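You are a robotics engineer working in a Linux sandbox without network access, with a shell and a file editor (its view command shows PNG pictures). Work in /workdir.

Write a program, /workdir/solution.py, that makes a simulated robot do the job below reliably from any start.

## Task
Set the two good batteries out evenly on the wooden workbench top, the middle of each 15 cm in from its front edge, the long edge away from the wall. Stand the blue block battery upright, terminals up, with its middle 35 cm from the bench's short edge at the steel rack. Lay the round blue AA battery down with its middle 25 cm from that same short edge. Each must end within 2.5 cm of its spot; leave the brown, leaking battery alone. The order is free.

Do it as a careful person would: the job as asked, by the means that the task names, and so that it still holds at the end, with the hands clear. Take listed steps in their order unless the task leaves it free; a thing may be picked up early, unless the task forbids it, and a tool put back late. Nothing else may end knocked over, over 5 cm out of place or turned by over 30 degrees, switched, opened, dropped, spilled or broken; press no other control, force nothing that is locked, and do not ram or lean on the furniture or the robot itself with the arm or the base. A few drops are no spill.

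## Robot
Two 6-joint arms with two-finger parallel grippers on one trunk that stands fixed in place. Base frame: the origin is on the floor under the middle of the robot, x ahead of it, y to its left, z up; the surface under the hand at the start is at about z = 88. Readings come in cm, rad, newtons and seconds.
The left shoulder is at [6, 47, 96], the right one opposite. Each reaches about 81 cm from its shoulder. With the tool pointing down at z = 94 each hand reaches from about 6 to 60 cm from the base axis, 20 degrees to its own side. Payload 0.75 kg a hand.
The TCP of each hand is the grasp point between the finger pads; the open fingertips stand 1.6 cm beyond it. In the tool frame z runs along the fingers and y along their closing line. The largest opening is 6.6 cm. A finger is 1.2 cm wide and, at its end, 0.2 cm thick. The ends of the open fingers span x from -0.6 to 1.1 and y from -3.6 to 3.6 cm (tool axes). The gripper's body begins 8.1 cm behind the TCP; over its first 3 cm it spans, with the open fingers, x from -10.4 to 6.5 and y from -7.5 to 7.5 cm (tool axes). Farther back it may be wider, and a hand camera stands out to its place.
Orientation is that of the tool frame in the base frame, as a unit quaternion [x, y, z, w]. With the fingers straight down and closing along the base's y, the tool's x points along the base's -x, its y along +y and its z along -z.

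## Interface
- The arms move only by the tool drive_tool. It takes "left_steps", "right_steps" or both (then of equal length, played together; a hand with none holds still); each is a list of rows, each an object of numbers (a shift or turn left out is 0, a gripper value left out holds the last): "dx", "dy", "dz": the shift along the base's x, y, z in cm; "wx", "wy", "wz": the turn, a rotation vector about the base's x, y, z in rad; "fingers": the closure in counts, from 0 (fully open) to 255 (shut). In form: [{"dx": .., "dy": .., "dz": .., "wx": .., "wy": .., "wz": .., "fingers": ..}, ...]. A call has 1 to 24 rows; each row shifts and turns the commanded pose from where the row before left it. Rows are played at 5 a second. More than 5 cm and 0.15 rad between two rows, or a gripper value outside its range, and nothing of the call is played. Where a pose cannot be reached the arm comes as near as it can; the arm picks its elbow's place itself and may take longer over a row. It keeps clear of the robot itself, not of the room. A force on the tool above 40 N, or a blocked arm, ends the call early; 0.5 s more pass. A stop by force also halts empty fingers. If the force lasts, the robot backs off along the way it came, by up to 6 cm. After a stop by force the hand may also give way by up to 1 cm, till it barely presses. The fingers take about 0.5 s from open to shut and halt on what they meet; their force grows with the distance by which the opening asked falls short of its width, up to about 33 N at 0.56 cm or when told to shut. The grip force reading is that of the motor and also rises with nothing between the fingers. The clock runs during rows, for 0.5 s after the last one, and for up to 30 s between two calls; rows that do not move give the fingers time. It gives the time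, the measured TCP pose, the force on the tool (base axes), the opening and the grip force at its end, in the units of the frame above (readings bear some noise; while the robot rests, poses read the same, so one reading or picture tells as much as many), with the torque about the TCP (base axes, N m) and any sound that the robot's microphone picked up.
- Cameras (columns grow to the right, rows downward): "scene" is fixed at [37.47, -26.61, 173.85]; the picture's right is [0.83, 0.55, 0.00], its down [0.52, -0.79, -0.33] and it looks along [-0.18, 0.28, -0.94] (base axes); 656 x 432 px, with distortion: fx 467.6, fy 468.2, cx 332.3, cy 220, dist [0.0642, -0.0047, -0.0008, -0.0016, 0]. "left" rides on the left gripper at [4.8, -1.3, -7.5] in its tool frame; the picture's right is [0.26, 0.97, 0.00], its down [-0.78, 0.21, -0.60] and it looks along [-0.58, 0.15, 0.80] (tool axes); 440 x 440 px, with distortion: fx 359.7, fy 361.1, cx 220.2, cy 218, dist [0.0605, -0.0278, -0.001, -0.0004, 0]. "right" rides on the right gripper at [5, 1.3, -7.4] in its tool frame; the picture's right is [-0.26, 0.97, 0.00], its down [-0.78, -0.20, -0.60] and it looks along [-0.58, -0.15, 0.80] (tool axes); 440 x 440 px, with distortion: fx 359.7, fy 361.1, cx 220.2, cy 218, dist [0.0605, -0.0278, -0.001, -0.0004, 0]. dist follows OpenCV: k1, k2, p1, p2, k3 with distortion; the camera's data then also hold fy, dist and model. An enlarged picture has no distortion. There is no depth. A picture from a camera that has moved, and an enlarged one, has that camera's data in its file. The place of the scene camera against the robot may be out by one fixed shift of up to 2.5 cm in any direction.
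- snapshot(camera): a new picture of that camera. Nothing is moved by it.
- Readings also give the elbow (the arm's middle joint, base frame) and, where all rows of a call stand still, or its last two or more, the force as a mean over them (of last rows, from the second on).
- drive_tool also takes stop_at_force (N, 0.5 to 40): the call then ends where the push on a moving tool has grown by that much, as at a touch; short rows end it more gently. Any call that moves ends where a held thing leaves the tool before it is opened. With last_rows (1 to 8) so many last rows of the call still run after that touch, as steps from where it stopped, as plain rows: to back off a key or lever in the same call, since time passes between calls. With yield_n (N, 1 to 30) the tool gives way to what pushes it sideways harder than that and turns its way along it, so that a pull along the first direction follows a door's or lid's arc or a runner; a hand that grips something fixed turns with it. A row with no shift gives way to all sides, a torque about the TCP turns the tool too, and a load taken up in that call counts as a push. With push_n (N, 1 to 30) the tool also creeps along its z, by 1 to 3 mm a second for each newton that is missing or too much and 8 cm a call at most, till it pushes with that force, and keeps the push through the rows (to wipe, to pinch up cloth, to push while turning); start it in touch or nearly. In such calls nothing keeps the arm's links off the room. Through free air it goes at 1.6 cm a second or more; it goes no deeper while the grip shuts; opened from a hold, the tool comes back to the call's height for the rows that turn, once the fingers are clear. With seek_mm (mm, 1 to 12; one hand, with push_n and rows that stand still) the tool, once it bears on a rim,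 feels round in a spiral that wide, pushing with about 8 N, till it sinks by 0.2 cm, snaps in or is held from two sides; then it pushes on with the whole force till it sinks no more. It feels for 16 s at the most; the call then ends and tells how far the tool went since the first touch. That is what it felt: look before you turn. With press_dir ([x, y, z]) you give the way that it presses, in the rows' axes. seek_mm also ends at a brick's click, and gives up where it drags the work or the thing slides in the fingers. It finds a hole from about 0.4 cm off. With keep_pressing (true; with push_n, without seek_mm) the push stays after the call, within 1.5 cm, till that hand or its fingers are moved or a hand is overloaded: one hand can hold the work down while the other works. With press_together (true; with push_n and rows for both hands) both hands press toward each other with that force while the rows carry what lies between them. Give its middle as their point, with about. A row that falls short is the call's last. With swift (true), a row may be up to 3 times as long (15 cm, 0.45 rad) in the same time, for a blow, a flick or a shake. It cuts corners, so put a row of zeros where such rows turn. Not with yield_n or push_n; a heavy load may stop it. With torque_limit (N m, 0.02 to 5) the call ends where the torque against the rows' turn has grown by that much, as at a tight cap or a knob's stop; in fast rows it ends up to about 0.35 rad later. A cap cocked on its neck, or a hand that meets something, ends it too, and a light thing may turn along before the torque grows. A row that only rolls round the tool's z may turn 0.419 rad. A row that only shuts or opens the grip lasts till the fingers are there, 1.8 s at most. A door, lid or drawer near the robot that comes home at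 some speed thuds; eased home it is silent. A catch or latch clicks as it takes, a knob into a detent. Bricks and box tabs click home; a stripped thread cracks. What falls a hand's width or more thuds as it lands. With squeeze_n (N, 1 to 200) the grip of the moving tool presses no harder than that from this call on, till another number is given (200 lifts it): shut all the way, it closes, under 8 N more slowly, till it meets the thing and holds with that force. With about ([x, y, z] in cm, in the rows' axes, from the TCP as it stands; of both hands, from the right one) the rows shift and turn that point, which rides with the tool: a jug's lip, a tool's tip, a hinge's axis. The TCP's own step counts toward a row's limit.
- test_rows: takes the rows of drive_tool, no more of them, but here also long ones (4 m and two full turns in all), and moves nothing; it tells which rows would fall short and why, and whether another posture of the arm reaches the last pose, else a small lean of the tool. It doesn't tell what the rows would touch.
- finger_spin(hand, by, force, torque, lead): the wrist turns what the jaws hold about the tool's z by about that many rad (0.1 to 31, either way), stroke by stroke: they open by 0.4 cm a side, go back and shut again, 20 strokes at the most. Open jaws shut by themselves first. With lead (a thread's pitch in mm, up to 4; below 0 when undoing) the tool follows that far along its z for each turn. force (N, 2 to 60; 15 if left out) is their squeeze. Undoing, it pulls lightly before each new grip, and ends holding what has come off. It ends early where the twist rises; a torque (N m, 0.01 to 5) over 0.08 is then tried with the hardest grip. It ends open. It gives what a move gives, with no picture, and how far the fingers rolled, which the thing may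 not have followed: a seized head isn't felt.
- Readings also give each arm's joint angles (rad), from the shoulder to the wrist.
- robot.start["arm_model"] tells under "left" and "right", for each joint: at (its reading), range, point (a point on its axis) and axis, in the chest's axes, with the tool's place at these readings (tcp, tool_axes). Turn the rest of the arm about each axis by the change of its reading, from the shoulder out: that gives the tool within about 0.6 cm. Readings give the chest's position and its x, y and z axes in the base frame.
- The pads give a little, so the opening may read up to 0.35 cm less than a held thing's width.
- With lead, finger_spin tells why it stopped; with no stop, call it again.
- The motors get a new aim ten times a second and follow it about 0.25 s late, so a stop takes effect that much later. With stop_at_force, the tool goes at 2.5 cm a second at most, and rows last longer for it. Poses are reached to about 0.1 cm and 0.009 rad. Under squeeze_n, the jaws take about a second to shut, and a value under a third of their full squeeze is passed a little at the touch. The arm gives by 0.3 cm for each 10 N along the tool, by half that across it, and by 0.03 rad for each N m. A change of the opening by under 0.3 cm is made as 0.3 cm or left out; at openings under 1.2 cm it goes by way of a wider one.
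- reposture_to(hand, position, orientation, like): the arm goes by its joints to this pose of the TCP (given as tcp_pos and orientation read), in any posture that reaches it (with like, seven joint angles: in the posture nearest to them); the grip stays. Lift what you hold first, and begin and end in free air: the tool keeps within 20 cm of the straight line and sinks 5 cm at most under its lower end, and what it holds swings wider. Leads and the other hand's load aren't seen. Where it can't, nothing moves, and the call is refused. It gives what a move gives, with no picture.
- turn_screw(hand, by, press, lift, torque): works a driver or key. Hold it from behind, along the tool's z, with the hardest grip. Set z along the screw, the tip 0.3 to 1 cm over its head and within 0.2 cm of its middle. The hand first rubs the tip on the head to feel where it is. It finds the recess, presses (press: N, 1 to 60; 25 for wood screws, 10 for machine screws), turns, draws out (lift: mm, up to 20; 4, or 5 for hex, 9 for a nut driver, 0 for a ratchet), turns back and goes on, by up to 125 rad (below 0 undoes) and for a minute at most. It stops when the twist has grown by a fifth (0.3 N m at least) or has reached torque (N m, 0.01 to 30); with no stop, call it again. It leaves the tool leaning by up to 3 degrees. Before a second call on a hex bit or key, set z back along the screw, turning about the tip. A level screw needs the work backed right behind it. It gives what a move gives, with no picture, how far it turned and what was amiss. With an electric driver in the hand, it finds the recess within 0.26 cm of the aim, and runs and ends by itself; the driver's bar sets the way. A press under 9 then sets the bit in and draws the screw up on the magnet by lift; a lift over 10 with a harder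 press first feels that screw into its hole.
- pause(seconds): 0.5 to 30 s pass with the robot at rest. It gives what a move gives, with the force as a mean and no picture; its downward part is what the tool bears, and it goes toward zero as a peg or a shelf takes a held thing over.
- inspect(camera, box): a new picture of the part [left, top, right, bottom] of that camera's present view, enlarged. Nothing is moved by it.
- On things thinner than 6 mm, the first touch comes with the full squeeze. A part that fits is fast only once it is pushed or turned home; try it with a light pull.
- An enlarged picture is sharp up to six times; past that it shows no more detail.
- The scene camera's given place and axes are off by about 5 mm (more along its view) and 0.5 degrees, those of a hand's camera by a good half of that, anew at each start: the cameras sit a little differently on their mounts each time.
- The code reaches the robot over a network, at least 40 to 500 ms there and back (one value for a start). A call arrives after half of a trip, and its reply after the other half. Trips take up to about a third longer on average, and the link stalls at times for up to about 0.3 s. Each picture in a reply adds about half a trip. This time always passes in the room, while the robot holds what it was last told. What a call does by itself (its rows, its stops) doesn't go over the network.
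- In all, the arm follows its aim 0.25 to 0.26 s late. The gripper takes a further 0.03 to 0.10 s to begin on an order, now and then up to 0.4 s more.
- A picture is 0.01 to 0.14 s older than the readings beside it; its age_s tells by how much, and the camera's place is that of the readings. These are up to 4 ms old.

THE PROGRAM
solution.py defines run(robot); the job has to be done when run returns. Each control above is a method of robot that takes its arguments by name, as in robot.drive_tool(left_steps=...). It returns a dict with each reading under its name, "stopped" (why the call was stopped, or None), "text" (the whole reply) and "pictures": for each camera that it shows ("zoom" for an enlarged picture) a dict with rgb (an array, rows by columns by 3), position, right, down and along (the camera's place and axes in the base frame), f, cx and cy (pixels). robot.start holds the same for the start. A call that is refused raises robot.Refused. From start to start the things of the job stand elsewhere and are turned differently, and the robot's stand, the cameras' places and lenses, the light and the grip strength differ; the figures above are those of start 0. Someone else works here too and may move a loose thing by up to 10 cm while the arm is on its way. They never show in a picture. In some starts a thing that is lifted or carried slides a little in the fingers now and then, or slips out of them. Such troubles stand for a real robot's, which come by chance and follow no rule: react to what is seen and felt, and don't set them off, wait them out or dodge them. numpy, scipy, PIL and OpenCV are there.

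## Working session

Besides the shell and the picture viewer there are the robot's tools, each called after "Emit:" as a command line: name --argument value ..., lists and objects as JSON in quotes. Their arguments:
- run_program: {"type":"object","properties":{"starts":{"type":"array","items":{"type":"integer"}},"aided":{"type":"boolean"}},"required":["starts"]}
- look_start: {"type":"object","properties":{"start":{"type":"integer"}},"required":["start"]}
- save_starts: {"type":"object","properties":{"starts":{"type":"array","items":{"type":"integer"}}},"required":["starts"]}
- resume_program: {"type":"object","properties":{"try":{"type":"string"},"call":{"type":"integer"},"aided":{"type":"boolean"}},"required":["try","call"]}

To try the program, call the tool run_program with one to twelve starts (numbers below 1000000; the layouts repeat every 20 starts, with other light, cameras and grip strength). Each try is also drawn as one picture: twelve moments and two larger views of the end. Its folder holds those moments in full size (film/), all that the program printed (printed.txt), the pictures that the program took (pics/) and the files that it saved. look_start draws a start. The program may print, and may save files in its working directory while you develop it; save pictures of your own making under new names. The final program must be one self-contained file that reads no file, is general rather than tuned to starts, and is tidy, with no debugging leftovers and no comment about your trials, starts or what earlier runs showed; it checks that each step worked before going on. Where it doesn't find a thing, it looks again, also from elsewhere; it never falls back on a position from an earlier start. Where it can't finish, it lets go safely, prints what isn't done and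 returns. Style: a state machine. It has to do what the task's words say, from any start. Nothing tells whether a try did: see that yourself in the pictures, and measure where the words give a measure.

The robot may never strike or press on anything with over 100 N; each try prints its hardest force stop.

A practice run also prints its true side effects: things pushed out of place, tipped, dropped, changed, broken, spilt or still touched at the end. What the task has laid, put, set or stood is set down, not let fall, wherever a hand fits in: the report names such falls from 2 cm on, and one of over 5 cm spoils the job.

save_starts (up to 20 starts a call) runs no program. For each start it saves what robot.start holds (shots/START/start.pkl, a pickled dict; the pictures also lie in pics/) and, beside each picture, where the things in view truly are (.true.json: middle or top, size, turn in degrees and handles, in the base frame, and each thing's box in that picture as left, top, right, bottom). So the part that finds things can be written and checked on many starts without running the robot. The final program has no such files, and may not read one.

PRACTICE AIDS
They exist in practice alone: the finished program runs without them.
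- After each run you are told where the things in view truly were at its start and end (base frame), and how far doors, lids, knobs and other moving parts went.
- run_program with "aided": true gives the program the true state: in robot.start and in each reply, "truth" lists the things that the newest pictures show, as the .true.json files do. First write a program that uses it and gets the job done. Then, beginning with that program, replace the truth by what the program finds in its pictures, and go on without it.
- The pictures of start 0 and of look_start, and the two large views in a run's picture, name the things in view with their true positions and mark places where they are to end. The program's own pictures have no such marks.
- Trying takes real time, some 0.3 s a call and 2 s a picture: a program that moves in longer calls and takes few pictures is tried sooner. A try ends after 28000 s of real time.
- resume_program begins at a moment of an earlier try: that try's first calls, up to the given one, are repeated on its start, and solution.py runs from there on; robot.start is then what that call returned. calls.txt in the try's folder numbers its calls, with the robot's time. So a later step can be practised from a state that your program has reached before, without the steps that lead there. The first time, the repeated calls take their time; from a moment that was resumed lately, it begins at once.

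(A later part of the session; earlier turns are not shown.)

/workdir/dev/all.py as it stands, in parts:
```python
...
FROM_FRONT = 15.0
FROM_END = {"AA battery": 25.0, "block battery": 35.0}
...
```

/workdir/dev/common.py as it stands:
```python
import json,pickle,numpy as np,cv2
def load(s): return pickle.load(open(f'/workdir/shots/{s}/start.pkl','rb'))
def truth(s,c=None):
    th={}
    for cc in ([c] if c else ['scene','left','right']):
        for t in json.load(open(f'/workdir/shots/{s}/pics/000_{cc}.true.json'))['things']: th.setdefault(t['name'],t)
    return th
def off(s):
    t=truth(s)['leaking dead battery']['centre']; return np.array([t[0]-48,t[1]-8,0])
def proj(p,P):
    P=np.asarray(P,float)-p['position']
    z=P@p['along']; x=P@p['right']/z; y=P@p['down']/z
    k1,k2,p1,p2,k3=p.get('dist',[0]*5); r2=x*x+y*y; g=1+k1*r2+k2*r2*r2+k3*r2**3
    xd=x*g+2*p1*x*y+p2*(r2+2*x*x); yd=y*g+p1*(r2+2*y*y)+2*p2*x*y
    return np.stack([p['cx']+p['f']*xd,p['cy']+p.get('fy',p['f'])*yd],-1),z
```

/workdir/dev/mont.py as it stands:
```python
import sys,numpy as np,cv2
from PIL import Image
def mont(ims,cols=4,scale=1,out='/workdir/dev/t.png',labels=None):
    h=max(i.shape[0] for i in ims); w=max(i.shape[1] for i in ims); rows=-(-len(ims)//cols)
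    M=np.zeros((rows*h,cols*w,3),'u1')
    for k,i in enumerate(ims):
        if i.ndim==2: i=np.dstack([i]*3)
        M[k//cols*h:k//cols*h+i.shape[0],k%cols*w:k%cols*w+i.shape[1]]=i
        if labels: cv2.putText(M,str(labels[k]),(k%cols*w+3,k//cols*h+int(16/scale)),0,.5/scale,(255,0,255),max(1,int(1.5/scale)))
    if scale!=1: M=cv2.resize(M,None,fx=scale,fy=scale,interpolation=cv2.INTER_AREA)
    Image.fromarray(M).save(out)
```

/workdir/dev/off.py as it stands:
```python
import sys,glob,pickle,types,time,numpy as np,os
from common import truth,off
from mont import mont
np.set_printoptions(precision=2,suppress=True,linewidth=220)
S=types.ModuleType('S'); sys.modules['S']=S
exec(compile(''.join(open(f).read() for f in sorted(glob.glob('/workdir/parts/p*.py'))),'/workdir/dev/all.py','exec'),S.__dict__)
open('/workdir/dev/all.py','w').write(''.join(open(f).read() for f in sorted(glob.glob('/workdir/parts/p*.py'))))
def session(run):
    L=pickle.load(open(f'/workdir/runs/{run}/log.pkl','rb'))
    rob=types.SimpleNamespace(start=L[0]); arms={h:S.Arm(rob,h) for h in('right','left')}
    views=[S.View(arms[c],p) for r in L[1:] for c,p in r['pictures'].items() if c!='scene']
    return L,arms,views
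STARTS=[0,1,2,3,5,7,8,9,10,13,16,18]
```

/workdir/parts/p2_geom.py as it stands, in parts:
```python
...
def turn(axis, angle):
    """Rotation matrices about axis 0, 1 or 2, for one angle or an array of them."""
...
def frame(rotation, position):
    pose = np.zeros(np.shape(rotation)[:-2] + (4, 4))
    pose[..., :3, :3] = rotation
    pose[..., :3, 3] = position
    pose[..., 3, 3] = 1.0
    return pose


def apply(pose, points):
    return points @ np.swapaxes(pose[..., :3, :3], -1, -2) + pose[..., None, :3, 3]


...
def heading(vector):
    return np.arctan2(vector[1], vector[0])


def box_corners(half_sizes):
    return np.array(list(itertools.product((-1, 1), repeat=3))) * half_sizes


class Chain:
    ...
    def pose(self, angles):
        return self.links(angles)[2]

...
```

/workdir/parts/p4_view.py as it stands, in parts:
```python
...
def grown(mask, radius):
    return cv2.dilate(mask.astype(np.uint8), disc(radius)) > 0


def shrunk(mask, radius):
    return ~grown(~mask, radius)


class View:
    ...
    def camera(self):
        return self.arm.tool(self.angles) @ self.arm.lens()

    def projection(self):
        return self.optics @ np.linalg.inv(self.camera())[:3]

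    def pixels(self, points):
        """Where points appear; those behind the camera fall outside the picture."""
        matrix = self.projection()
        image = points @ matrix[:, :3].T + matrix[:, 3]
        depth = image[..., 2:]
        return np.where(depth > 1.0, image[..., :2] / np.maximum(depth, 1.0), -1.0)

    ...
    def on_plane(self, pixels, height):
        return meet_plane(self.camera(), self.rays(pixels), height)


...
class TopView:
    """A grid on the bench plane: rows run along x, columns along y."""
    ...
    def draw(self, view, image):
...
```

```bash
cd /workdir/parts && cat > p6_bench.py <<'E'
# --------------------------------------------------------------------- bench

@dataclass
class Bench:
    """The bench top. Its axes start at the front corner by the rack."""

    pose: np.ndarray

    @property
    def height(self):
        return self.pose[2, 3]

    def spot(self, name):
        return apply(self.pose, np.array([[FROM_FRONT, FROM_END[name], 0.0]]))[0]

    def local(self, points):
        """Distances from the front edge, from the rack's end and above the top."""
        return (points - self.pose[:3, 3]) @ self.pose[:3, :3]


def edge_evidence(views, top, axis):
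    """Where the wood ends towards the robot (axis 0) or towards the rack (axis 1).

    Only cameras on the inner side count: they cannot see the board's side face.
    """
    total, gap = np.zeros(top.shape, np.float32), round(0.3 / top.cell)
    places = top.ORIGIN[axis] + top.cell * np.indices(top.shape)[axis]
    for view in views:
        usable = top.draw(view, shrunk(view.inside & ~view.arm.finger_mask, 2)) > 0.99
        usable &= places < view.camera()[axis, 3] - 0.5
        colour = cv2.GaussianBlur(np.log(top.draw(view, view.rgb) + 10), (0, 0), 1.0)
        step = np.roll(colour, -gap, axis) - np.roll(colour, gap, axis)
        contrast = np.clip(step[..., 0] + 2 * (step[..., 0] - step[..., 2]).clip(0), 0, 0.35)
        wood = np.roll(top.draw(view, view.wood) > 0.5, -2 * gap, axis)
        total += contrast * (wood & np.roll(usable, -gap, axis) & np.roll(usable, gap, axis))
    return total / 0.35


def find_bench(views, height):
    """The two square edges that the pictures support best, or None."""
    top = TopView(height, 0.1)
    evidence = [edge_evidence(views, top, axis) for axis in (0, 1)]
    cells = [(top.points(np.argwhere(image > 0.5)), image[image > 0.5]) for image in evidence]

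    def best_edges(angle):
        edges = []
        for axis, (points, weights) in enumerate(cells):
            bins = np.rint(points @ turn(2, angle)[:, axis] / top.cell).astype(int) + 1000
            votes = ndimage.gaussian_filter1d(np.bincount(bins, weights, 2000), 2.5)
            edges.append(((votes.argmax() - 1000) * top.cell, votes.max() * top.cell))
        return np.array(edges)

    angle = max(np.radians(np.arange(-15, 15, 0.15)), key=lambda a: best_edges(a)[:, 1].sum())
    offsets, lengths = best_edges(angle).T
    DBG.append((lengths, evidence))
    if lengths.min() < 15:
        return None
    return Bench(frame(turn(2, angle), turn(2, angle) @ np.r_[offsets, height]))


def learn_finger_mask(arm, views):
    """The open fingers are what stays dark in all of the camera's pictures."""
    brightest = np.max([view.brightness for view in views if view.arm is arm], axis=0)
    arm.finger_mask = grown(brightest < 0.45, 3)


E
cd ../dev && cat >> off.py <<'E'
def calibrated(s):
    L,arms,views=session(f'006_start{s}')
    h,e=pickle.load(open(f'cal_{s}.pkl','rb'))
    for k in arms: arms[k].errors=e[k]; S.learn_finger_mask(arms[k],views)
    return L,arms,views,h
E
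cat > t2.py <<'E'
from off import *
ims=[]
for s in STARTS:
    L,arms,views,h=calibrated(s); t=time.time(); S.DBG.clear()
    b=S.find_bench(views,h); o=off(s)
    print(s,'t %.1f'%(time.time()-t),b.pose[:3,3]-o,'ang %.2f'%np.degrees(S.heading(b.pose[:,0])),S.DBG[0][0],b.spot('AA battery')-o,b.spot('block battery')-o)
    e=S.DBG[0][1]; ims.append((np.dstack([e[0],e[1],e[1]])*70).clip(0,255).astype('u1'))
mont(ims,4,.4,labels=STARTS)
E
python3 t2.py
```

```text
0 t 0.7 [ 21.39 -35.14  88.  ] ang 0.15 [120.06 272.83] [ 36.33 -10.1   88.  ] [36.3 -0.1 88. ]
1 t 0.7 [ 22.06 -34.75  88.06] ang 0.75 [111.6  247.82] [36.73 -9.55 88.06] [36.6   0.44 88.06]
2 t 0.7 [ 21.6  -34.8   87.97] ang 0.00 [145.22 260.17] [36.6  -9.8  87.97] [36.6   0.2  87.97]
3 t 0.7 [ 21.48 -35.03  87.97] ang 0.45 [110.74 276.24] [36.28 -9.92 87.97] [36.2   0.08 87.97]
5 t 0.7 [ 20.54 -35.07  88.23] ang -0.75 [123.34 293.78] [ 35.87 -10.27  88.23] [36.   -0.27 88.23]
7 t 0.7 [ 21.4  -34.73  87.89] ang 0.15 [113.39 244.49] [36.34 -9.69 87.89] [36.31  0.31 87.89]
8 t 0.7 [ 21.82 -35.53  87.92] ang -0.90 [ 72.02 265.44] [ 37.21 -10.76  87.92] [37.37 -0.77 87.92]
9 t 0.6 [ 21.96 -34.99  87.94] ang 0.30 [ 81.39 291.63] [36.83 -9.91 87.94] [36.77  0.09 87.94]
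10 t 0.6 [ 21.79 -34.94  87.94] ang 0.15 [121.45 254.46] [36.73 -9.9  87.94] [36.7   0.1  87.94]
13 t 0.6 [ 21.96 -34.67  87.8 ] ang 0.60 [104.92 236.16] [36.7  -9.52 87.8 ] [36.6   0.48 87.8 ]
16 t 0.6 [ 20.75 -34.77  88.16] ang -0.75 [111.88 276.97] [36.07 -9.97 88.16] [36.2   0.03 88.16]
18 t 0.6 [ 20.89 -35.2   88.02] ang -0.45 [108.04 249.88] [ 36.08 -10.32  88.02] [36.16 -0.32 88.02]
```

View /workdir/dev/t.png

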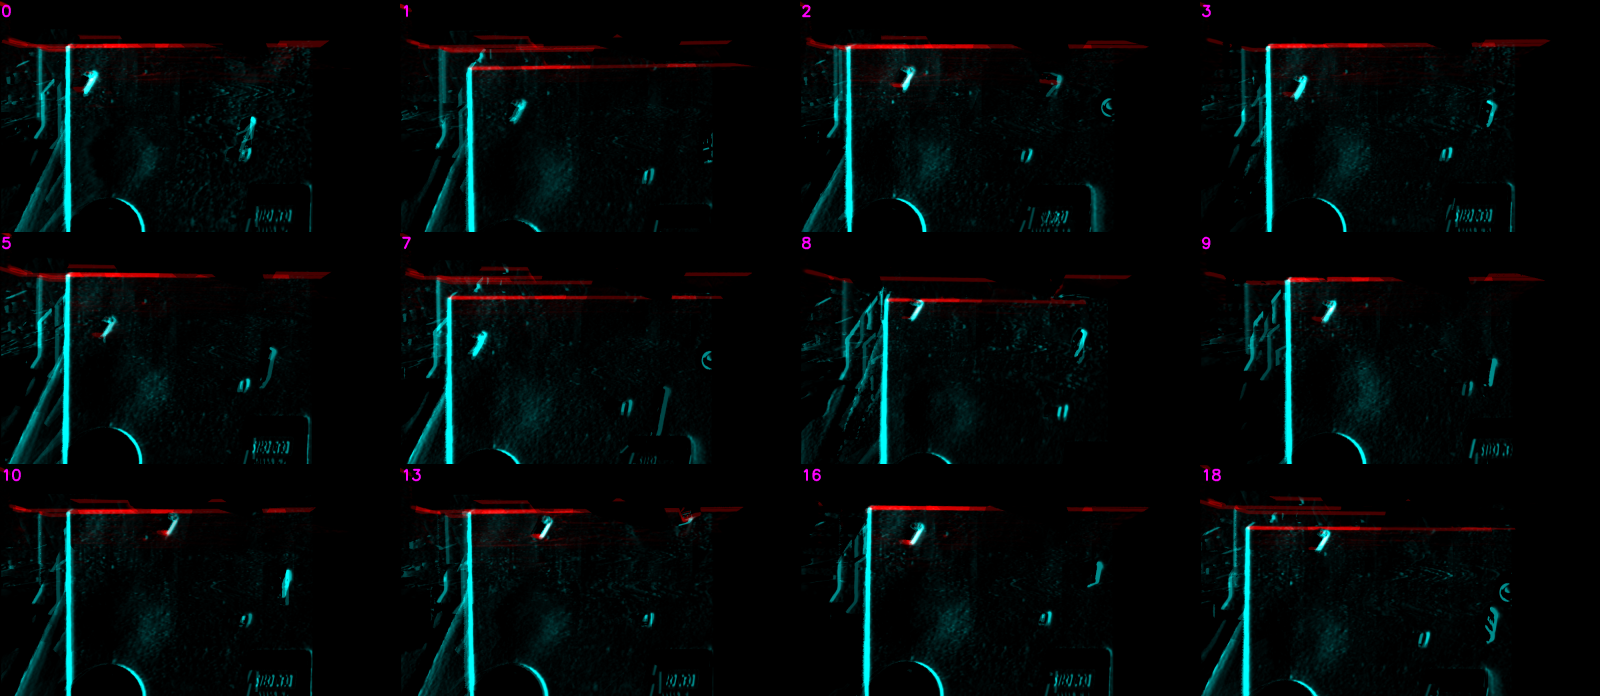

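```bash
cd /workdir/dev && python3 -c "
from off import *
import cv2
ims=[]
for s,k,(x,y) in [(8,3,(60,0)),(8,4,(140,110)),(18,3,(140,20)),(18,4,(190,130))]:
    L,arms,views,h=calibrated(s); v=views[k]; b=S.find_bench(views,h)
    c=v.pixels(b.pose[None,:3,3])[0]; x,y=(c-[30,40]).clip(0).astype(int)
    im=cv2.resize(v.rgb[y:y+100,x:x+100].astype('u1'),None,fx=4,fy=4,interpolation=cv2.INTER_CUBIC)
    for d,col in((0,(255,0,0)),(.6,(0,160,0))):
        for P in ([[d,t,0] for t in np.arange(d,6,.5)]+[[t,d,0] for t in np.arange(d,6,.5)]):
            u=(v.pixels(S.apply(b.pose,np.array([P],float)))[0]-[x,y]+.5)*4; cv2.circle(im,tuple(map(int,u)),1,col,-1)
    ims.append(im)
mont(ims,4)
"
```

```text
(no output)
```

View /workdir/dev/t.png

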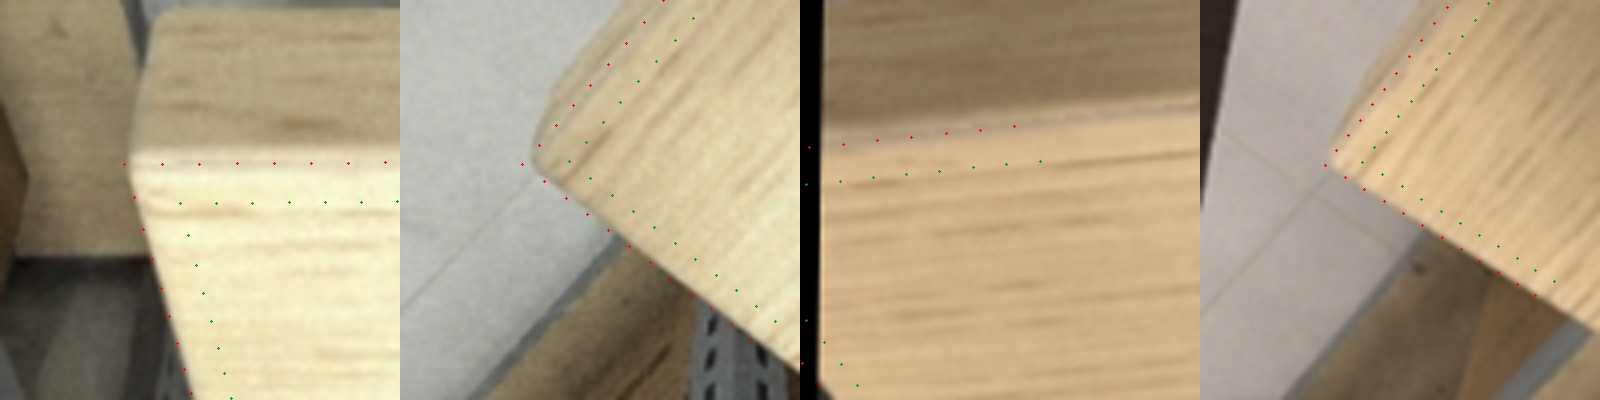

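```bash
cd /workdir/parts && cat > p7_batt.py <<'E'
# ----------------------------------------------------------------- batteries

def cylinder_points(radius, ends):
    around = np.linspace(0, 2 * np.pi, 16, endpoint=False)
    return np.array([[radius * np.cos(a), radius * np.sin(a), z] for a in around for z in ends])


@dataclass(frozen=True, eq=False)
class Kind:
    """A battery type. Its z axis runs along it, to the terminals or the metal cap."""

    name: str
    half_sizes: np.ndarray
    blue_body: np.ndarray
    rest_axes: tuple
    goal_axis: int


AA = Kind("AA battery", np.array([0.72, 0.72, 2.5]), cylinder_points(0.7, (-1.85, 1.85)), (0, 2), 0)
BLOCK = Kind("block battery", np.array([1.3, 0.88, 2.4]), box_corners([1.26, 0.84, 2.22]), (0, 1, 2), 2)
AA_CAP = 1.3
RESTING = [turn(1, -np.pi / 2), turn(0, np.pi / 2), np.eye(3)]
DIRECTIONS = turn(2, np.linspace(0, 2 * np.pi, 24, endpoint=False))[:, :2, 0]


@dataclass(frozen=True, eq=False)
class Battery:
    kind: Kind
    pose: np.ndarray
    misfit: float = 0.0

    @property
    def middle(self):
        return self.pose[:3, 3]

    @property
    def rest_axis(self):
        return int(np.abs(self.pose[2, :3]).argmax())


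class Blob:
    """A blue patch in a picture, described by its extent in every direction."""

    def __init__(self, view, pixels, hidden, height):
        self.view, self.projection = view, view.projection()
        extents = pixels @ DIRECTIONS.T
        outermost = pixels[extents.argmax(0)]
        self.extent = extents.max(0) + 0.3
        self.open = ~hidden[outermost[:, 1], outermost[:, 0]]
        self.place = view.on_plane(pixels.mean(0, keepdims=True), height + 1.5)[0]
        self.pixel_size = (self.projection @ np.r_[self.place, 1])[2] / view.optics[0, 0]
        self.area = len(pixels) * self.pixel_size ** 2

    def misfit(self, points):
        """How far the outline of these points lies off the patch; it may pass behind a finger."""
        image = points @ self.projection[:, :3].T + self.projection[:, 3]
        excess = (image[..., :2] / image[..., 2:] @ DIRECTIONS.T).max(-2) - self.extent
        return np.where(self.open, excess, np.minimum(excess, 0)) * self.pixel_size


def blue_blobs(view, bench):
    blue = (view.warmth < -0.09) & (view.rgb[..., 2] > 45) & view.inside
    blue = grown(shrunk(blue, 1), 1)
    dark = (view.brightness < 0.33) & (view.warmth > -0.09)
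    hidden = grown(grown(shrunk(dark, 3), 3) | ~view.inside, 3)
    labels, count = ndimage.label(grown(blue, 5))
    blobs = []
    for label in range(1, count + 1):
        patch = blue & (labels == label)
        blob = Blob(view, np.argwhere(patch)[:, ::-1], hidden, bench.height)
        surroundings = grown(patch, 8) & ~grown(patch, 4) & ~hidden
        depth, along, _ = bench.local(blob.place)
        if (blob.pixel_size > 0 and 1.0 < blob.area < 22 and -1 < depth < 50 and -1 < along < 110
                and view.wood[surroundings].sum() > 0.35 * surroundings.sum()):
            blobs.append(blob)
    return blobs


def fit_battery(kind, rest_axis, blobs, height):
    """The pose, resting on this axis, whose outline suits the patches best."""
    def pose_of(values):
        return frame(turn(2, values[2]) @ RESTING[rest_axis],
                     [values[0], values[1], height + kind.half_sizes[rest_axis]])

    def misfits(values):
        points = apply(pose_of(values), kind.blue_body)
        return np.concatenate([blob.misfit(points) for blob in blobs])

    start = np.mean([blob.place[:2] for blob in blobs], axis=0)
    best = min((least_squares(misfits, np.r_[start, yaw], max_nfev=25)
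                for yaw in np.arange(4) * np.pi / 4), key=lambda fit: fit.cost)
    return Battery(kind, pose_of(best.x), float(np.sqrt(np.mean(best.fun ** 2))))


E
cd ../dev && cat > t3.py <<'E'
from off import *
from scipy.optimize import least_squares
rows=[]
for s in STARTS:
    L,arms,views,h=calibrated(s); t=time.time()
    b=S.find_bench(views,h); o=off(s); T=truth(s)
    blobs=[x for v in views for x in S.blue_blobs(v,b)]
    used=set()
    for kind,n in((S.AA,'aa battery'),(S.BLOCK,'block battery')):
        c=np.array(T[n]['centre'])-o-[21.6,-35,88]
        B=[x for x in blobs if np.linalg.norm((b.local(x.place)-c)[:2])<4]; used|=set(map(id,B))
        B=[x for x in B if x.pixel_size<.11]
        F=sorted([S.fit_battery(k,a,B,h) for k in(S.AA,S.BLOCK) for a in k.rest_axes],key=lambda f:f.misfit)
        f=F[0]; ax=f.pose[:3,2 if kind is S.AA else 0]
        def mis(x):
            pts=S.cylinder_points(x[3],(-x[4],x[4])) if kind is S.AA else S.box_corners(x[3:6])
            P=S.frame(S.turn(2,x[2])@f.pose[:3,:3],np.r_[x[:2],h+x[6]]); return np.concatenate([q.misfit(S.apply(P,pts)) for q in B])
        r=least_squares(mis,np.r_[f.middle[:2],0,([.7,1.85,0,.72] if kind is S.AA else [1.3,.9,2.2,2.3])])
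        singles=[]
        for q in B:
            G=sorted([S.fit_battery(k,a,[q],h) for k in(S.AA,S.BLOCK) for a in k.rest_axes],key=lambda f:f.misfit)
            singles.append(('' if (G[0].kind,G[0].rest_axis)==(f.kind,f.rest_axis) else 'X')+'%.2f/%.0f'%(np.linalg.norm(G[0].middle-f.middle),q.open.sum()))
        print(s,n[:2],len(B),[(g.kind.name[0],g.rest_axis,round(g.misfit,2)) for g in F[:2]],(b.local(f.middle)-c)[:2],'yaw %.1f'%((np.degrees(S.heading(ax)-S.heading(b.pose[:,0]))-T[n]['yaw']+90)%180-90),r.x[3:],' '.join(singles))
    print('    other',[(b.local(x.place)[:2],round(x.area,1)) for x in blobs if id(x) not in used])
E
python3 t3.py
```

```text
0 aa 6 [('A', 0, 0.19), ('A', 2, 0.71)] [ 0.71 -0.57] yaw -0.1 [ 0.6   1.68 -1.27  0.89] X2.14/24 0.32/24 0.05/24 0.17/24 0.12/24 X2.13/24
0 bl 5 [('b', 2, 0.48), ('A', 2, 0.52)] [ 0.06 -0.08] yaw 1.2 [0.99 0.64 2.06 2.24] X2.66/24 X0.97/20 0.07/24 0.07/24 X2.34/24
    other []
1 aa 6 [('A', 0, 0.23), ('A', 2, 0.75)] [ 0.71 -0.52] yaw 1.7 [  0.58   1.6  -44.52   0.82] 0.05/24 0.30/24 0.08/24 0.18/13 0.11/24 0.03/24
1 bl 4 [('b', 2, 0.32), ('b', 0, 0.47)] [-0.19 -0.11] yaw 0.3 [1.13 0.62 2.04 2.29] X2.36/24 X2.29/24 0.03/24 X2.34/24
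    other []
2 aa 6 [('A', 0, 0.16), ('A', 2, 0.75)] [ 0.62 -0.63] yaw 0.7 [0.61 1.72 0.11 0.87] 0.07/24 0.29/24 0.05/24 0.16/24 0.08/24 0.05/24
2 bl 3 [('b', 2, 0.34), ('A', 2, 0.44)] [-0.   -0.33] yaw -2.1 [1.14 0.75 0.83 3.69] X2.45/10 X1.82/24 X2.06/18
    other []
3 aa 6 [('A', 0, 0.18), ('A', 2, 0.74)] [ 0.69 -0.57] yaw 0.3 [ 0.61  1.67 -0.01  0.85] 0.05/24 0.30/24 0.04/24 0.14/24 0.10/24 0.07/24
3 bl 7 [('b', 2, 0.29), ('A', 2, 0.56)] [ 0.08 -0.08] yaw -2.8 [1.12 0.66 2.09 2.4 ] 0.08/24 X2.34/24 X2.14/24 X2.34/24 0.04/24 0.12/24 0.08/24
    other []
5 aa 6 [('A', 0, 0.22), ('A', 2, 0.75)] [ 0.65 -0.65] yaw 1.3 [0.57 1.64 0.65 0.83] 0.00/24 0.28/24 0.08/24 0.09/19 0.12/24 0.04/24
5 bl 5 [('b', 2, 0.29), ('A', 2, 0.49)] [-0.18 -0.15] yaw 6.7 [1.12 0.67 2.04 2.28] X2.91/24 X1.87/24 X2.03/17 X1.68/16 X1.96/14
    other []
7 aa 6 [('A', 0, 0.35), ('A', 2, 0.79)] [ 0.75 -0.68] yaw 2.0 [0.52 1.52 0.   0.85] 0.07/24 0.48/24 0.05/24 0.75/15 0.13/24 0.11/24
7 bl 4 [('b', 2, 0.32), ('A', 2, 0.48)] [-0.02 -0.22] yaw 11.6 [1.11 0.64 2.06 2.28] X2.35/24 X2.51/24 X1.94/24 0.05/24
    other []
8 aa 6 [('A', 0, 0.13), ('b', 0, 0.79)] [ 0.55 -0.44] yaw 0.2 [   0.62    1.76 -114.26    0.84] 0.03/24 0.20/24 0.04/24 0.14/24 0.09/24 0.05/24
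8 bl 7 [('b', 2, 0.43), ('A', 2, 0.54)] [0.01 0.04] yaw 4.3 [1.11 0.55 2.05 2.44] 0.09/24 0.18/24 X2.35/24 X1.64/24 0.04/24 X1.83/24 0.07/24
    other []
9 aa 7 [('A', 0, 0.13), ('b', 0, 0.81)] [ 0.57 -0.5 ] yaw -0.1 [  0.62   1.76 -36.45   0.82] 0.03/24 0.15/24 0.06/24 0.16/24 0.05/24 0.17/24 0.03/24
9 bl 7 [('b', 2, 0.26), ('A', 2, 0.56)] [-0.04  0.03] yaw -0.9 [1.14 0.62 2.11 2.36] X2.30/24 0.09/24 0.06/24 0.06/24 0.14/8 0.15/24 X2.27/24
    other []
10 aa 7 [('A', 0, 0.08), ('b', 0, 0.63)] [ 0.49 -0.48] yaw 0.2 [0.61 1.83 0.   0.82] 0.07/12 0.20/16 0.05/24 0.06/19 X1.49/7 0.03/13 0.17/24
10 bl 7 [('b', 2, 0.27), ('A', 2, 0.55)] [-0.07 -0.23] yaw -0.9 [1.14 0.69 2.08 2.28] 0.11/24 0.07/24 0.10/24 X1.71/24 X1.82/17 X1.87/24 0.11/24
    other []
13 aa 9 [('A', 0, 0.1), ('b', 0, 0.73)] [ 0.55 -0.45] yaw -0.8 [0.62 1.81 0.   0.83] 0.19/12 0.16/24 0.14/15 0.17/24 0.14/24 0.18/24 0.06/13 0.08/13 0.04/24
13 bl 4 [('b', 2, 0.31), ('A', 2, 0.54)] [-0.47 -0.03] yaw 67.7 [0.8  1.2  0.8  3.75] X1.96/12 X1.95/18 X2.31/9 X1.97/11
    other []
16 aa 7 [('A', 0, 0.11), ('b', 0, 0.73)] [ 0.5  -0.51] yaw 0.2 [ 0.63  1.78 -0.85  0.81] 0.02/24 0.22/24 0.04/24 0.15/24 0.05/24 0.16/13 0.07/24
16 bl 7 [('b', 2, 0.21), ('A', 2, 0.62)] [-0.3  -0.14] yaw -1.8 [1.17 0.67 2.14 2.32] 0.26/16 0.13/17 0.10/24 0.08/24 0.18/17 0.10/24 0.11/20
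    other []
18 aa 8 [('A', 0, 0.14), ('b', 0, 0.75)] [ 0.51 -0.51] yaw -0.1 [0.61 1.74 0.   0.85] 0.14/18 0.19/24 0.06/24 0.16/24 0.07/24 0.18/24 0.37/9 0.17/17
18 bl 3 [('b', 2, 0.28), ('b', 0, 0.36)] [-0.07 -0.22] yaw -15.4 [1.15 0.65 2.06 2.42] X1.85/24 X1.59/16 X2.32/24
    other []
```

```bash
cd /workdir; ls -la . parts dev; wc -l parts/*; cat parts/p1_head.py parts/p2_geom.py parts/p3_arm.py
```

```text
.:
total 36
drwxr-xr-x  8 agent agent 4096 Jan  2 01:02 .
drwxr-xr-x 22 root  root  4096 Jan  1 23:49 ..
drwxr-xr-x  2 agent agent 4096 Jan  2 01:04 dev
drwxr-xr-x  2 agent agent 4096 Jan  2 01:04 parts
drwxr-xr-x  2 agent agent 4096 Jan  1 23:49 pics
drwxr-xr-x 19 agent agent 4096 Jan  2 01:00 runs
drwxr-xr-x 22 agent agent 4096 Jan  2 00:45 shots
-rw-r--r--  1 agent agent 2367 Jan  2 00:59 solution.py
drwxr-xr-x  3 agent agent 4096 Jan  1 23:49 start0

dev:
total 18988
drwxr-xr-x 2 agent agent    4096 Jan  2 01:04 .
drwxr-xr-x 8 agent agent    4096 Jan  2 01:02 ..
-rw-r--r-- 1 agent agent     473 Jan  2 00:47 a1.py
-rw-r--r-- 1 agent agent     545 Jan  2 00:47 a2.py
-rw-r--r-- 1 agent agent     409 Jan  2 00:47 a3.py
-rw-r--r-- 1 agent agent    1490 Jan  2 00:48 a4.py
-rw-r--r-- 1 agent agent     685 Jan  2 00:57 a5.py
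-rw-r--r-- 1 agent agent   22191 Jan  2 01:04 all.py
-rw-r--r-- 1 agent agent    3516 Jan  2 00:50 cal0.py
-rw-r--r-- 1 agent agent     809 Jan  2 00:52 cal1.py
-rw-r--r-- 1 agent agent    2095 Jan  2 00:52 cal2.py
-rw-r--r-- 1 agent agent     469 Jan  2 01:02 cal_0.pkl
-rw-r--r-- 1 agent agent     469 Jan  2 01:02 cal_1.pkl
-rw-r--r-- 1 agent agent     469 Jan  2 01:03 cal_10.pkl
-rw-r--r-- 1 agent agent     469 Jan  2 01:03 cal_13.pkl
-rw-r--r-- 1 agent agent     469 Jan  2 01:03 cal_16.pkl
-rw-r--r-- 1 agent agent     469 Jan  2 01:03 cal_18.pkl
-rw-r--r-- 1 agent agent     469 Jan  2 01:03 cal_2.pkl
-rw-r--r-- 1 agent agent     469 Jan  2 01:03 cal_3.pkl
-rw-r--r-- 1 agent agent     469 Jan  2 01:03 cal_5.pkl
-rw-r--r-- 1 agent agent     469 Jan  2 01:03 cal_7.pkl
-rw-r--r-- 1 agent agent     469 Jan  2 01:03 cal_8.pkl
-rw-r--r-- 1 agent agent     469 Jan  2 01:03 cal_9.pkl
-rw-r--r-- 1 agent agent    2302 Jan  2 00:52 callib.py
-rw-r--r-- 1 agent agent     758 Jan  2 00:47 common.py
-rw-r--r-- 1 agent agent    1544 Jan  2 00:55 explib.py
-rw-r--r-- 1 agent agent 4668963 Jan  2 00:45 m0.png
-rw-r--r-- 1 agent agent 4656339 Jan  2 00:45 m1.png
-rw-r--r-- 1 agent agent 4585343 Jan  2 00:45 m2.png
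-rw-r--r-- 1 agent agent 4401032 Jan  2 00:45 m3.png
-rw-r--r-- 1 agent agent     641 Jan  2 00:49 mont.py
-rw-r--r-- 1 agent agent  202179 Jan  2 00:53 ms_003_start0_right.pkl
-rw-r--r-- 1 agent agent   89920 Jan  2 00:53 ms_004_start8_left.pkl
-rw-r--r-- 1 agent agent  224552 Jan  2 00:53 ms_004_start8_right.pkl
-rw-r--r-- 1 agent agent     980 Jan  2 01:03 off.py
-rw-r--r-- 1 agent agent     648 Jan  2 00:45 summ.py
-rw-r--r-- 1 agent agent     757 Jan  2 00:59 survey_exp.py
-rw-r--r-- 1 agent agent  432319 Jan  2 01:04 t.png
-rw-r--r-- 1 agent agent     473 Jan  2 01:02 t1.py
-rw-r--r-- 1 agent agent     421 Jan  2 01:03 t2.py
-rw-r--r-- 1 agent agent    1677 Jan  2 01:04 t3.py
-rw-r--r-- 1 agent agent     236 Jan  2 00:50 x_0_0.pkl
-rw-r--r-- 1 agent agent     236 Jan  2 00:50 x_0_11.pkl
-rw-r--r-- 1 agent agent     236 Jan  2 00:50 x_8_0.pkl
-rw-r--r-- 1 agent agent     236 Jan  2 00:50 x_8_11.pkl

parts:
total 40
drwxr-xr-x 2 agent agent 4096 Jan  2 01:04 .
drwxr-xr-x 8 agent agent 4096 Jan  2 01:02 ..
-rw-r--r-- 1 agent agent  990 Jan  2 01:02 p1_head.py
-rw-r--r-- 1 agent agent 3905 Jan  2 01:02 p2_geom.py
-rw-r--r-- 1 agent agent 1961 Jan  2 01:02 p3_arm.py
-rw-r--r-- 1 agent agent 3895 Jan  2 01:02 p4_view.py
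-rw-r--r-- 1 agent agent 4931 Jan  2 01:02 p5_cal.py
-rw-r--r-- 1 agent agent 2771 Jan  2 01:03 p6_bench.py
-rw-r--r-- 1 agent agent 3738 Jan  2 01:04 p7_batt.py
   36 parts/p1_head.py
   99 parts/p2_geom.py
   52 parts/p3_arm.py
   95 parts/p4_view.py
   99 parts/p5_cal.py
   66 parts/p6_bench.py
   94 parts/p7_batt.py
  541 total
"""Set the block battery and the AA battery out on the workbench.

The hand cameras survey the bench first. The wood grain in these pictures
calibrates both arms; the same pictures give the bench's edges and whatever
stands or hangs in the way. A state machine then finds, grips, carries and sets
down one battery after the other, and measures the result before it ends.

Lengths are in cm, forces in N, angles in rad unless a name says otherwise.
Poses are 4 x 4 matrices in the base frame.
"""
import itertools
from dataclasses import dataclass, replace

import cv2
import numpy as np
from scipy import ndimage
from scipy.optimize import least_squares
from scipy.spatial.transform import Rotation

# The job.
FROM_FRONT = 15.0
FROM_END = {"AA battery": 25.0, "block battery": 35.0}
TOLERANCE = 2.5
GOOD_ENOUGH = 1.2

# The robot.
BENCH_HEIGHT_GUESS = 88.0
FULL_OPENING = 6.6
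TIP_LENGTH = 1.7
UP = np.array([0.0, 0.0, 1.0])


class Trouble(Exception):
    """A step did not work out."""


# ------------------------------------------------------------------ geometry

def turn(axis, angle):
    """Rotation matrices about axis 0, 1 or 2, for one angle or an array of them."""
    angle = np.asarray(angle, float)
    i, j = (axis + 1) % 3, (axis + 2) % 3
    matrix = np.zeros(angle.shape + (3, 3))
    matrix[..., axis, axis] = 1.0
    matrix[..., i, i] = matrix[..., j, j] = np.cos(angle)
    matrix[..., j, i] = np.sin(angle)
    matrix[..., i, j] = -matrix[..., j, i]
    return matrix


def frame(rotation, position):
    pose = np.zeros(np.shape(rotation)[:-2] + (4, 4))
    pose[..., :3, :3] = rotation
    pose[..., :3, 3] = position
    pose[..., 3, 3] = 1.0
    return pose


def apply(pose, points):
    return points @ np.swapaxes(pose[..., :3, :3], -1, -2) + pose[..., None, :3, 3]


def shifted(pose, shift):
    return frame(pose[:3, :3], pose[:3, 3] + shift)


def difference(start, end):
    """The shift and the rotation vector that lead from one pose to another."""
    rotation = Rotation.from_matrix(end[:3, :3] @ start[:3, :3].T)
    return end[:3, 3] - start[:3, 3], rotation.as_rotvec()


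def moved(pose, shift, rotation_vector):
    rotation = Rotation.from_rotvec(rotation_vector).as_matrix()
    return frame(rotation @ pose[:3, :3], pose[:3, 3] + shift)


def hand_pose(position, yaw, lean=0.0, roll=0.0):
    """Fingers down, camera facing along yaw; lean swings the fingertips that way."""
    return frame(turn(2, yaw) @ turn(1, -lean) @ turn(0, roll) @ turn(1, np.pi), position)


def heading(vector):
    return np.arctan2(vector[1], vector[0])


def box_corners(half_sizes):
    return np.array(list(itertools.product((-1, 1), repeat=3))) * half_sizes


class Chain:
    """An arm's geometry. Its angles: swing, rise, fold, roll, bend and spin."""

    def __init__(self, model, chest):
        points = apply(chest, np.array(model["point"] + [model["tcp"]]))
        self.shoulder = points[1]
        self.upper, self.fore, self.hand = np.linalg.norm(
            points[[3, 5, 7]] - points[[1, 3, 5]], axis=1)
        roll, bend, spin = (model["range"][joint][1] for joint in (4, 5, 6))
        self.lowest = np.array([-np.pi, 0.22, 0.35, 0.9 - roll, 0.4, 0.15 - spin])
        self.highest = np.array([np.pi, 2.6, 2.6, roll - 0.9, bend - 0.08, spin - 0.15])

    def links(self, angles):
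        """Elbow, wrist and tool pose."""
        swing, rise, fold, roll, bend, spin = np.moveaxis(angles, -1, 0)
        axes = turn(2, swing) @ turn(1, -rise)
        elbow = self.shoulder + self.upper * axes[..., 0]
        axes = axes @ turn(1, fold)
        wrist = elbow + self.fore * axes[..., 0]
        axes = axes @ turn(0, roll) @ turn(1, bend) @ turn(0, spin) @ turn(1, np.pi / 2)
        return elbow, wrist, frame(axes, wrist + self.hand * axes[..., 2])

    def pose(self, angles):
        return self.links(angles)[2]

    def angles(self, pose):
        """The elbow-up posture; out of reach, the arm is stretched straight."""
        x, y, z = np.moveaxis(
            pose[..., :3, 3] - self.hand * pose[..., :3, 2] - self.shoulder, -1, 0)
        a, b = self.upper, self.fore
        cosine = (x * x + y * y + z * z - a * a - b * b) / (2 * a * b)
        fold = np.arccos(np.clip(cosine, -1, 1))
        swing = np.arctan2(y, x)
        rise = np.arctan2(z, np.hypot(x, y)) + np.arctan2(b * np.sin(fold), a + b * np.cos(fold))
        rest = turn(1, rise - fold) @ turn(2, -swing) @ pose[..., :3, :3] @ turn(1, -np.pi / 2)
        roll = np.arctan2(rest[..., 1, 0], -rest[..., 2, 0])
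        bend = np.arccos(np.clip(rest[..., 0, 0], -1, 1))
        spin = np.arctan2(rest[..., 0, 1], rest[..., 0, 2])
        return np.stack([swing, rise, fold, roll, bend, spin], -1)

    def margin(self, angles):
        """How far the posture is from the nearest joint limit."""
        return np.minimum(angles - self.lowest, self.highest - angles).min(-1)


# ---------------------------------------------------------------------- arms

def camera_pose(picture):
    axes = np.column_stack([picture["right"], picture["down"], picture["along"]])
    return frame(Rotation.from_matrix(axes).as_matrix(), picture["position"])


class Arm:
    """One arm and its camera.

    `errors` holds the offsets of the six joints, the turn and the shift of the
    camera on its mount, and the shift of the shoulder. All poses that go in and
    out are corrected for them.
    """

    ERROR_SPREAD = np.r_[np.radians([1, 1, 1, 3, 3, 3, 0.4, 0.4, 0.4]), [0.35] * 3, [0.1] * 3]

    def __init__(self, robot, side):
        self.robot, self.side, self.reading = robot, side, robot.start
        chest = frame(np.transpose(robot.start["chest axes"]), robot.start["chest position"])
        self.chain = Chain(robot.start["arm_model"][side], chest)
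        self.command = self.reported()
        self.mount = np.linalg.inv(self.command) @ camera_pose(robot.start["pictures"][side])
        self.errors = np.zeros(len(self.ERROR_SPREAD))
        self.finger_mask = None

    def read(self, name):
        return self.reading[f"{self.side}_{name}"]

    def reported(self):
        return frame(Rotation.from_quat(self.read("orientation")).as_matrix(), self.read("tcp_pos"))

    def tool(self, angles):
        pose = self.chain.pose(angles + self.errors[:6])
        pose[..., :3, 3] += self.errors[12:]
        return pose

    def lens(self):
        """The camera's pose in the tool frame."""
        return self.mount @ moved(np.eye(4), self.errors[9:12], self.errors[6:9])

    def angles(self, pose):
        pose = frame(pose[..., :3, :3], pose[..., :3, 3] - self.errors[12:])
        return self.chain.angles(pose) - self.errors[:6]

    def pose(self):
        return self.tool(self.chain.angles(self.reported()))

    def look(self):
        return View(self, self.robot.snapshot(camera=self.side)["pictures"][self.side])
```

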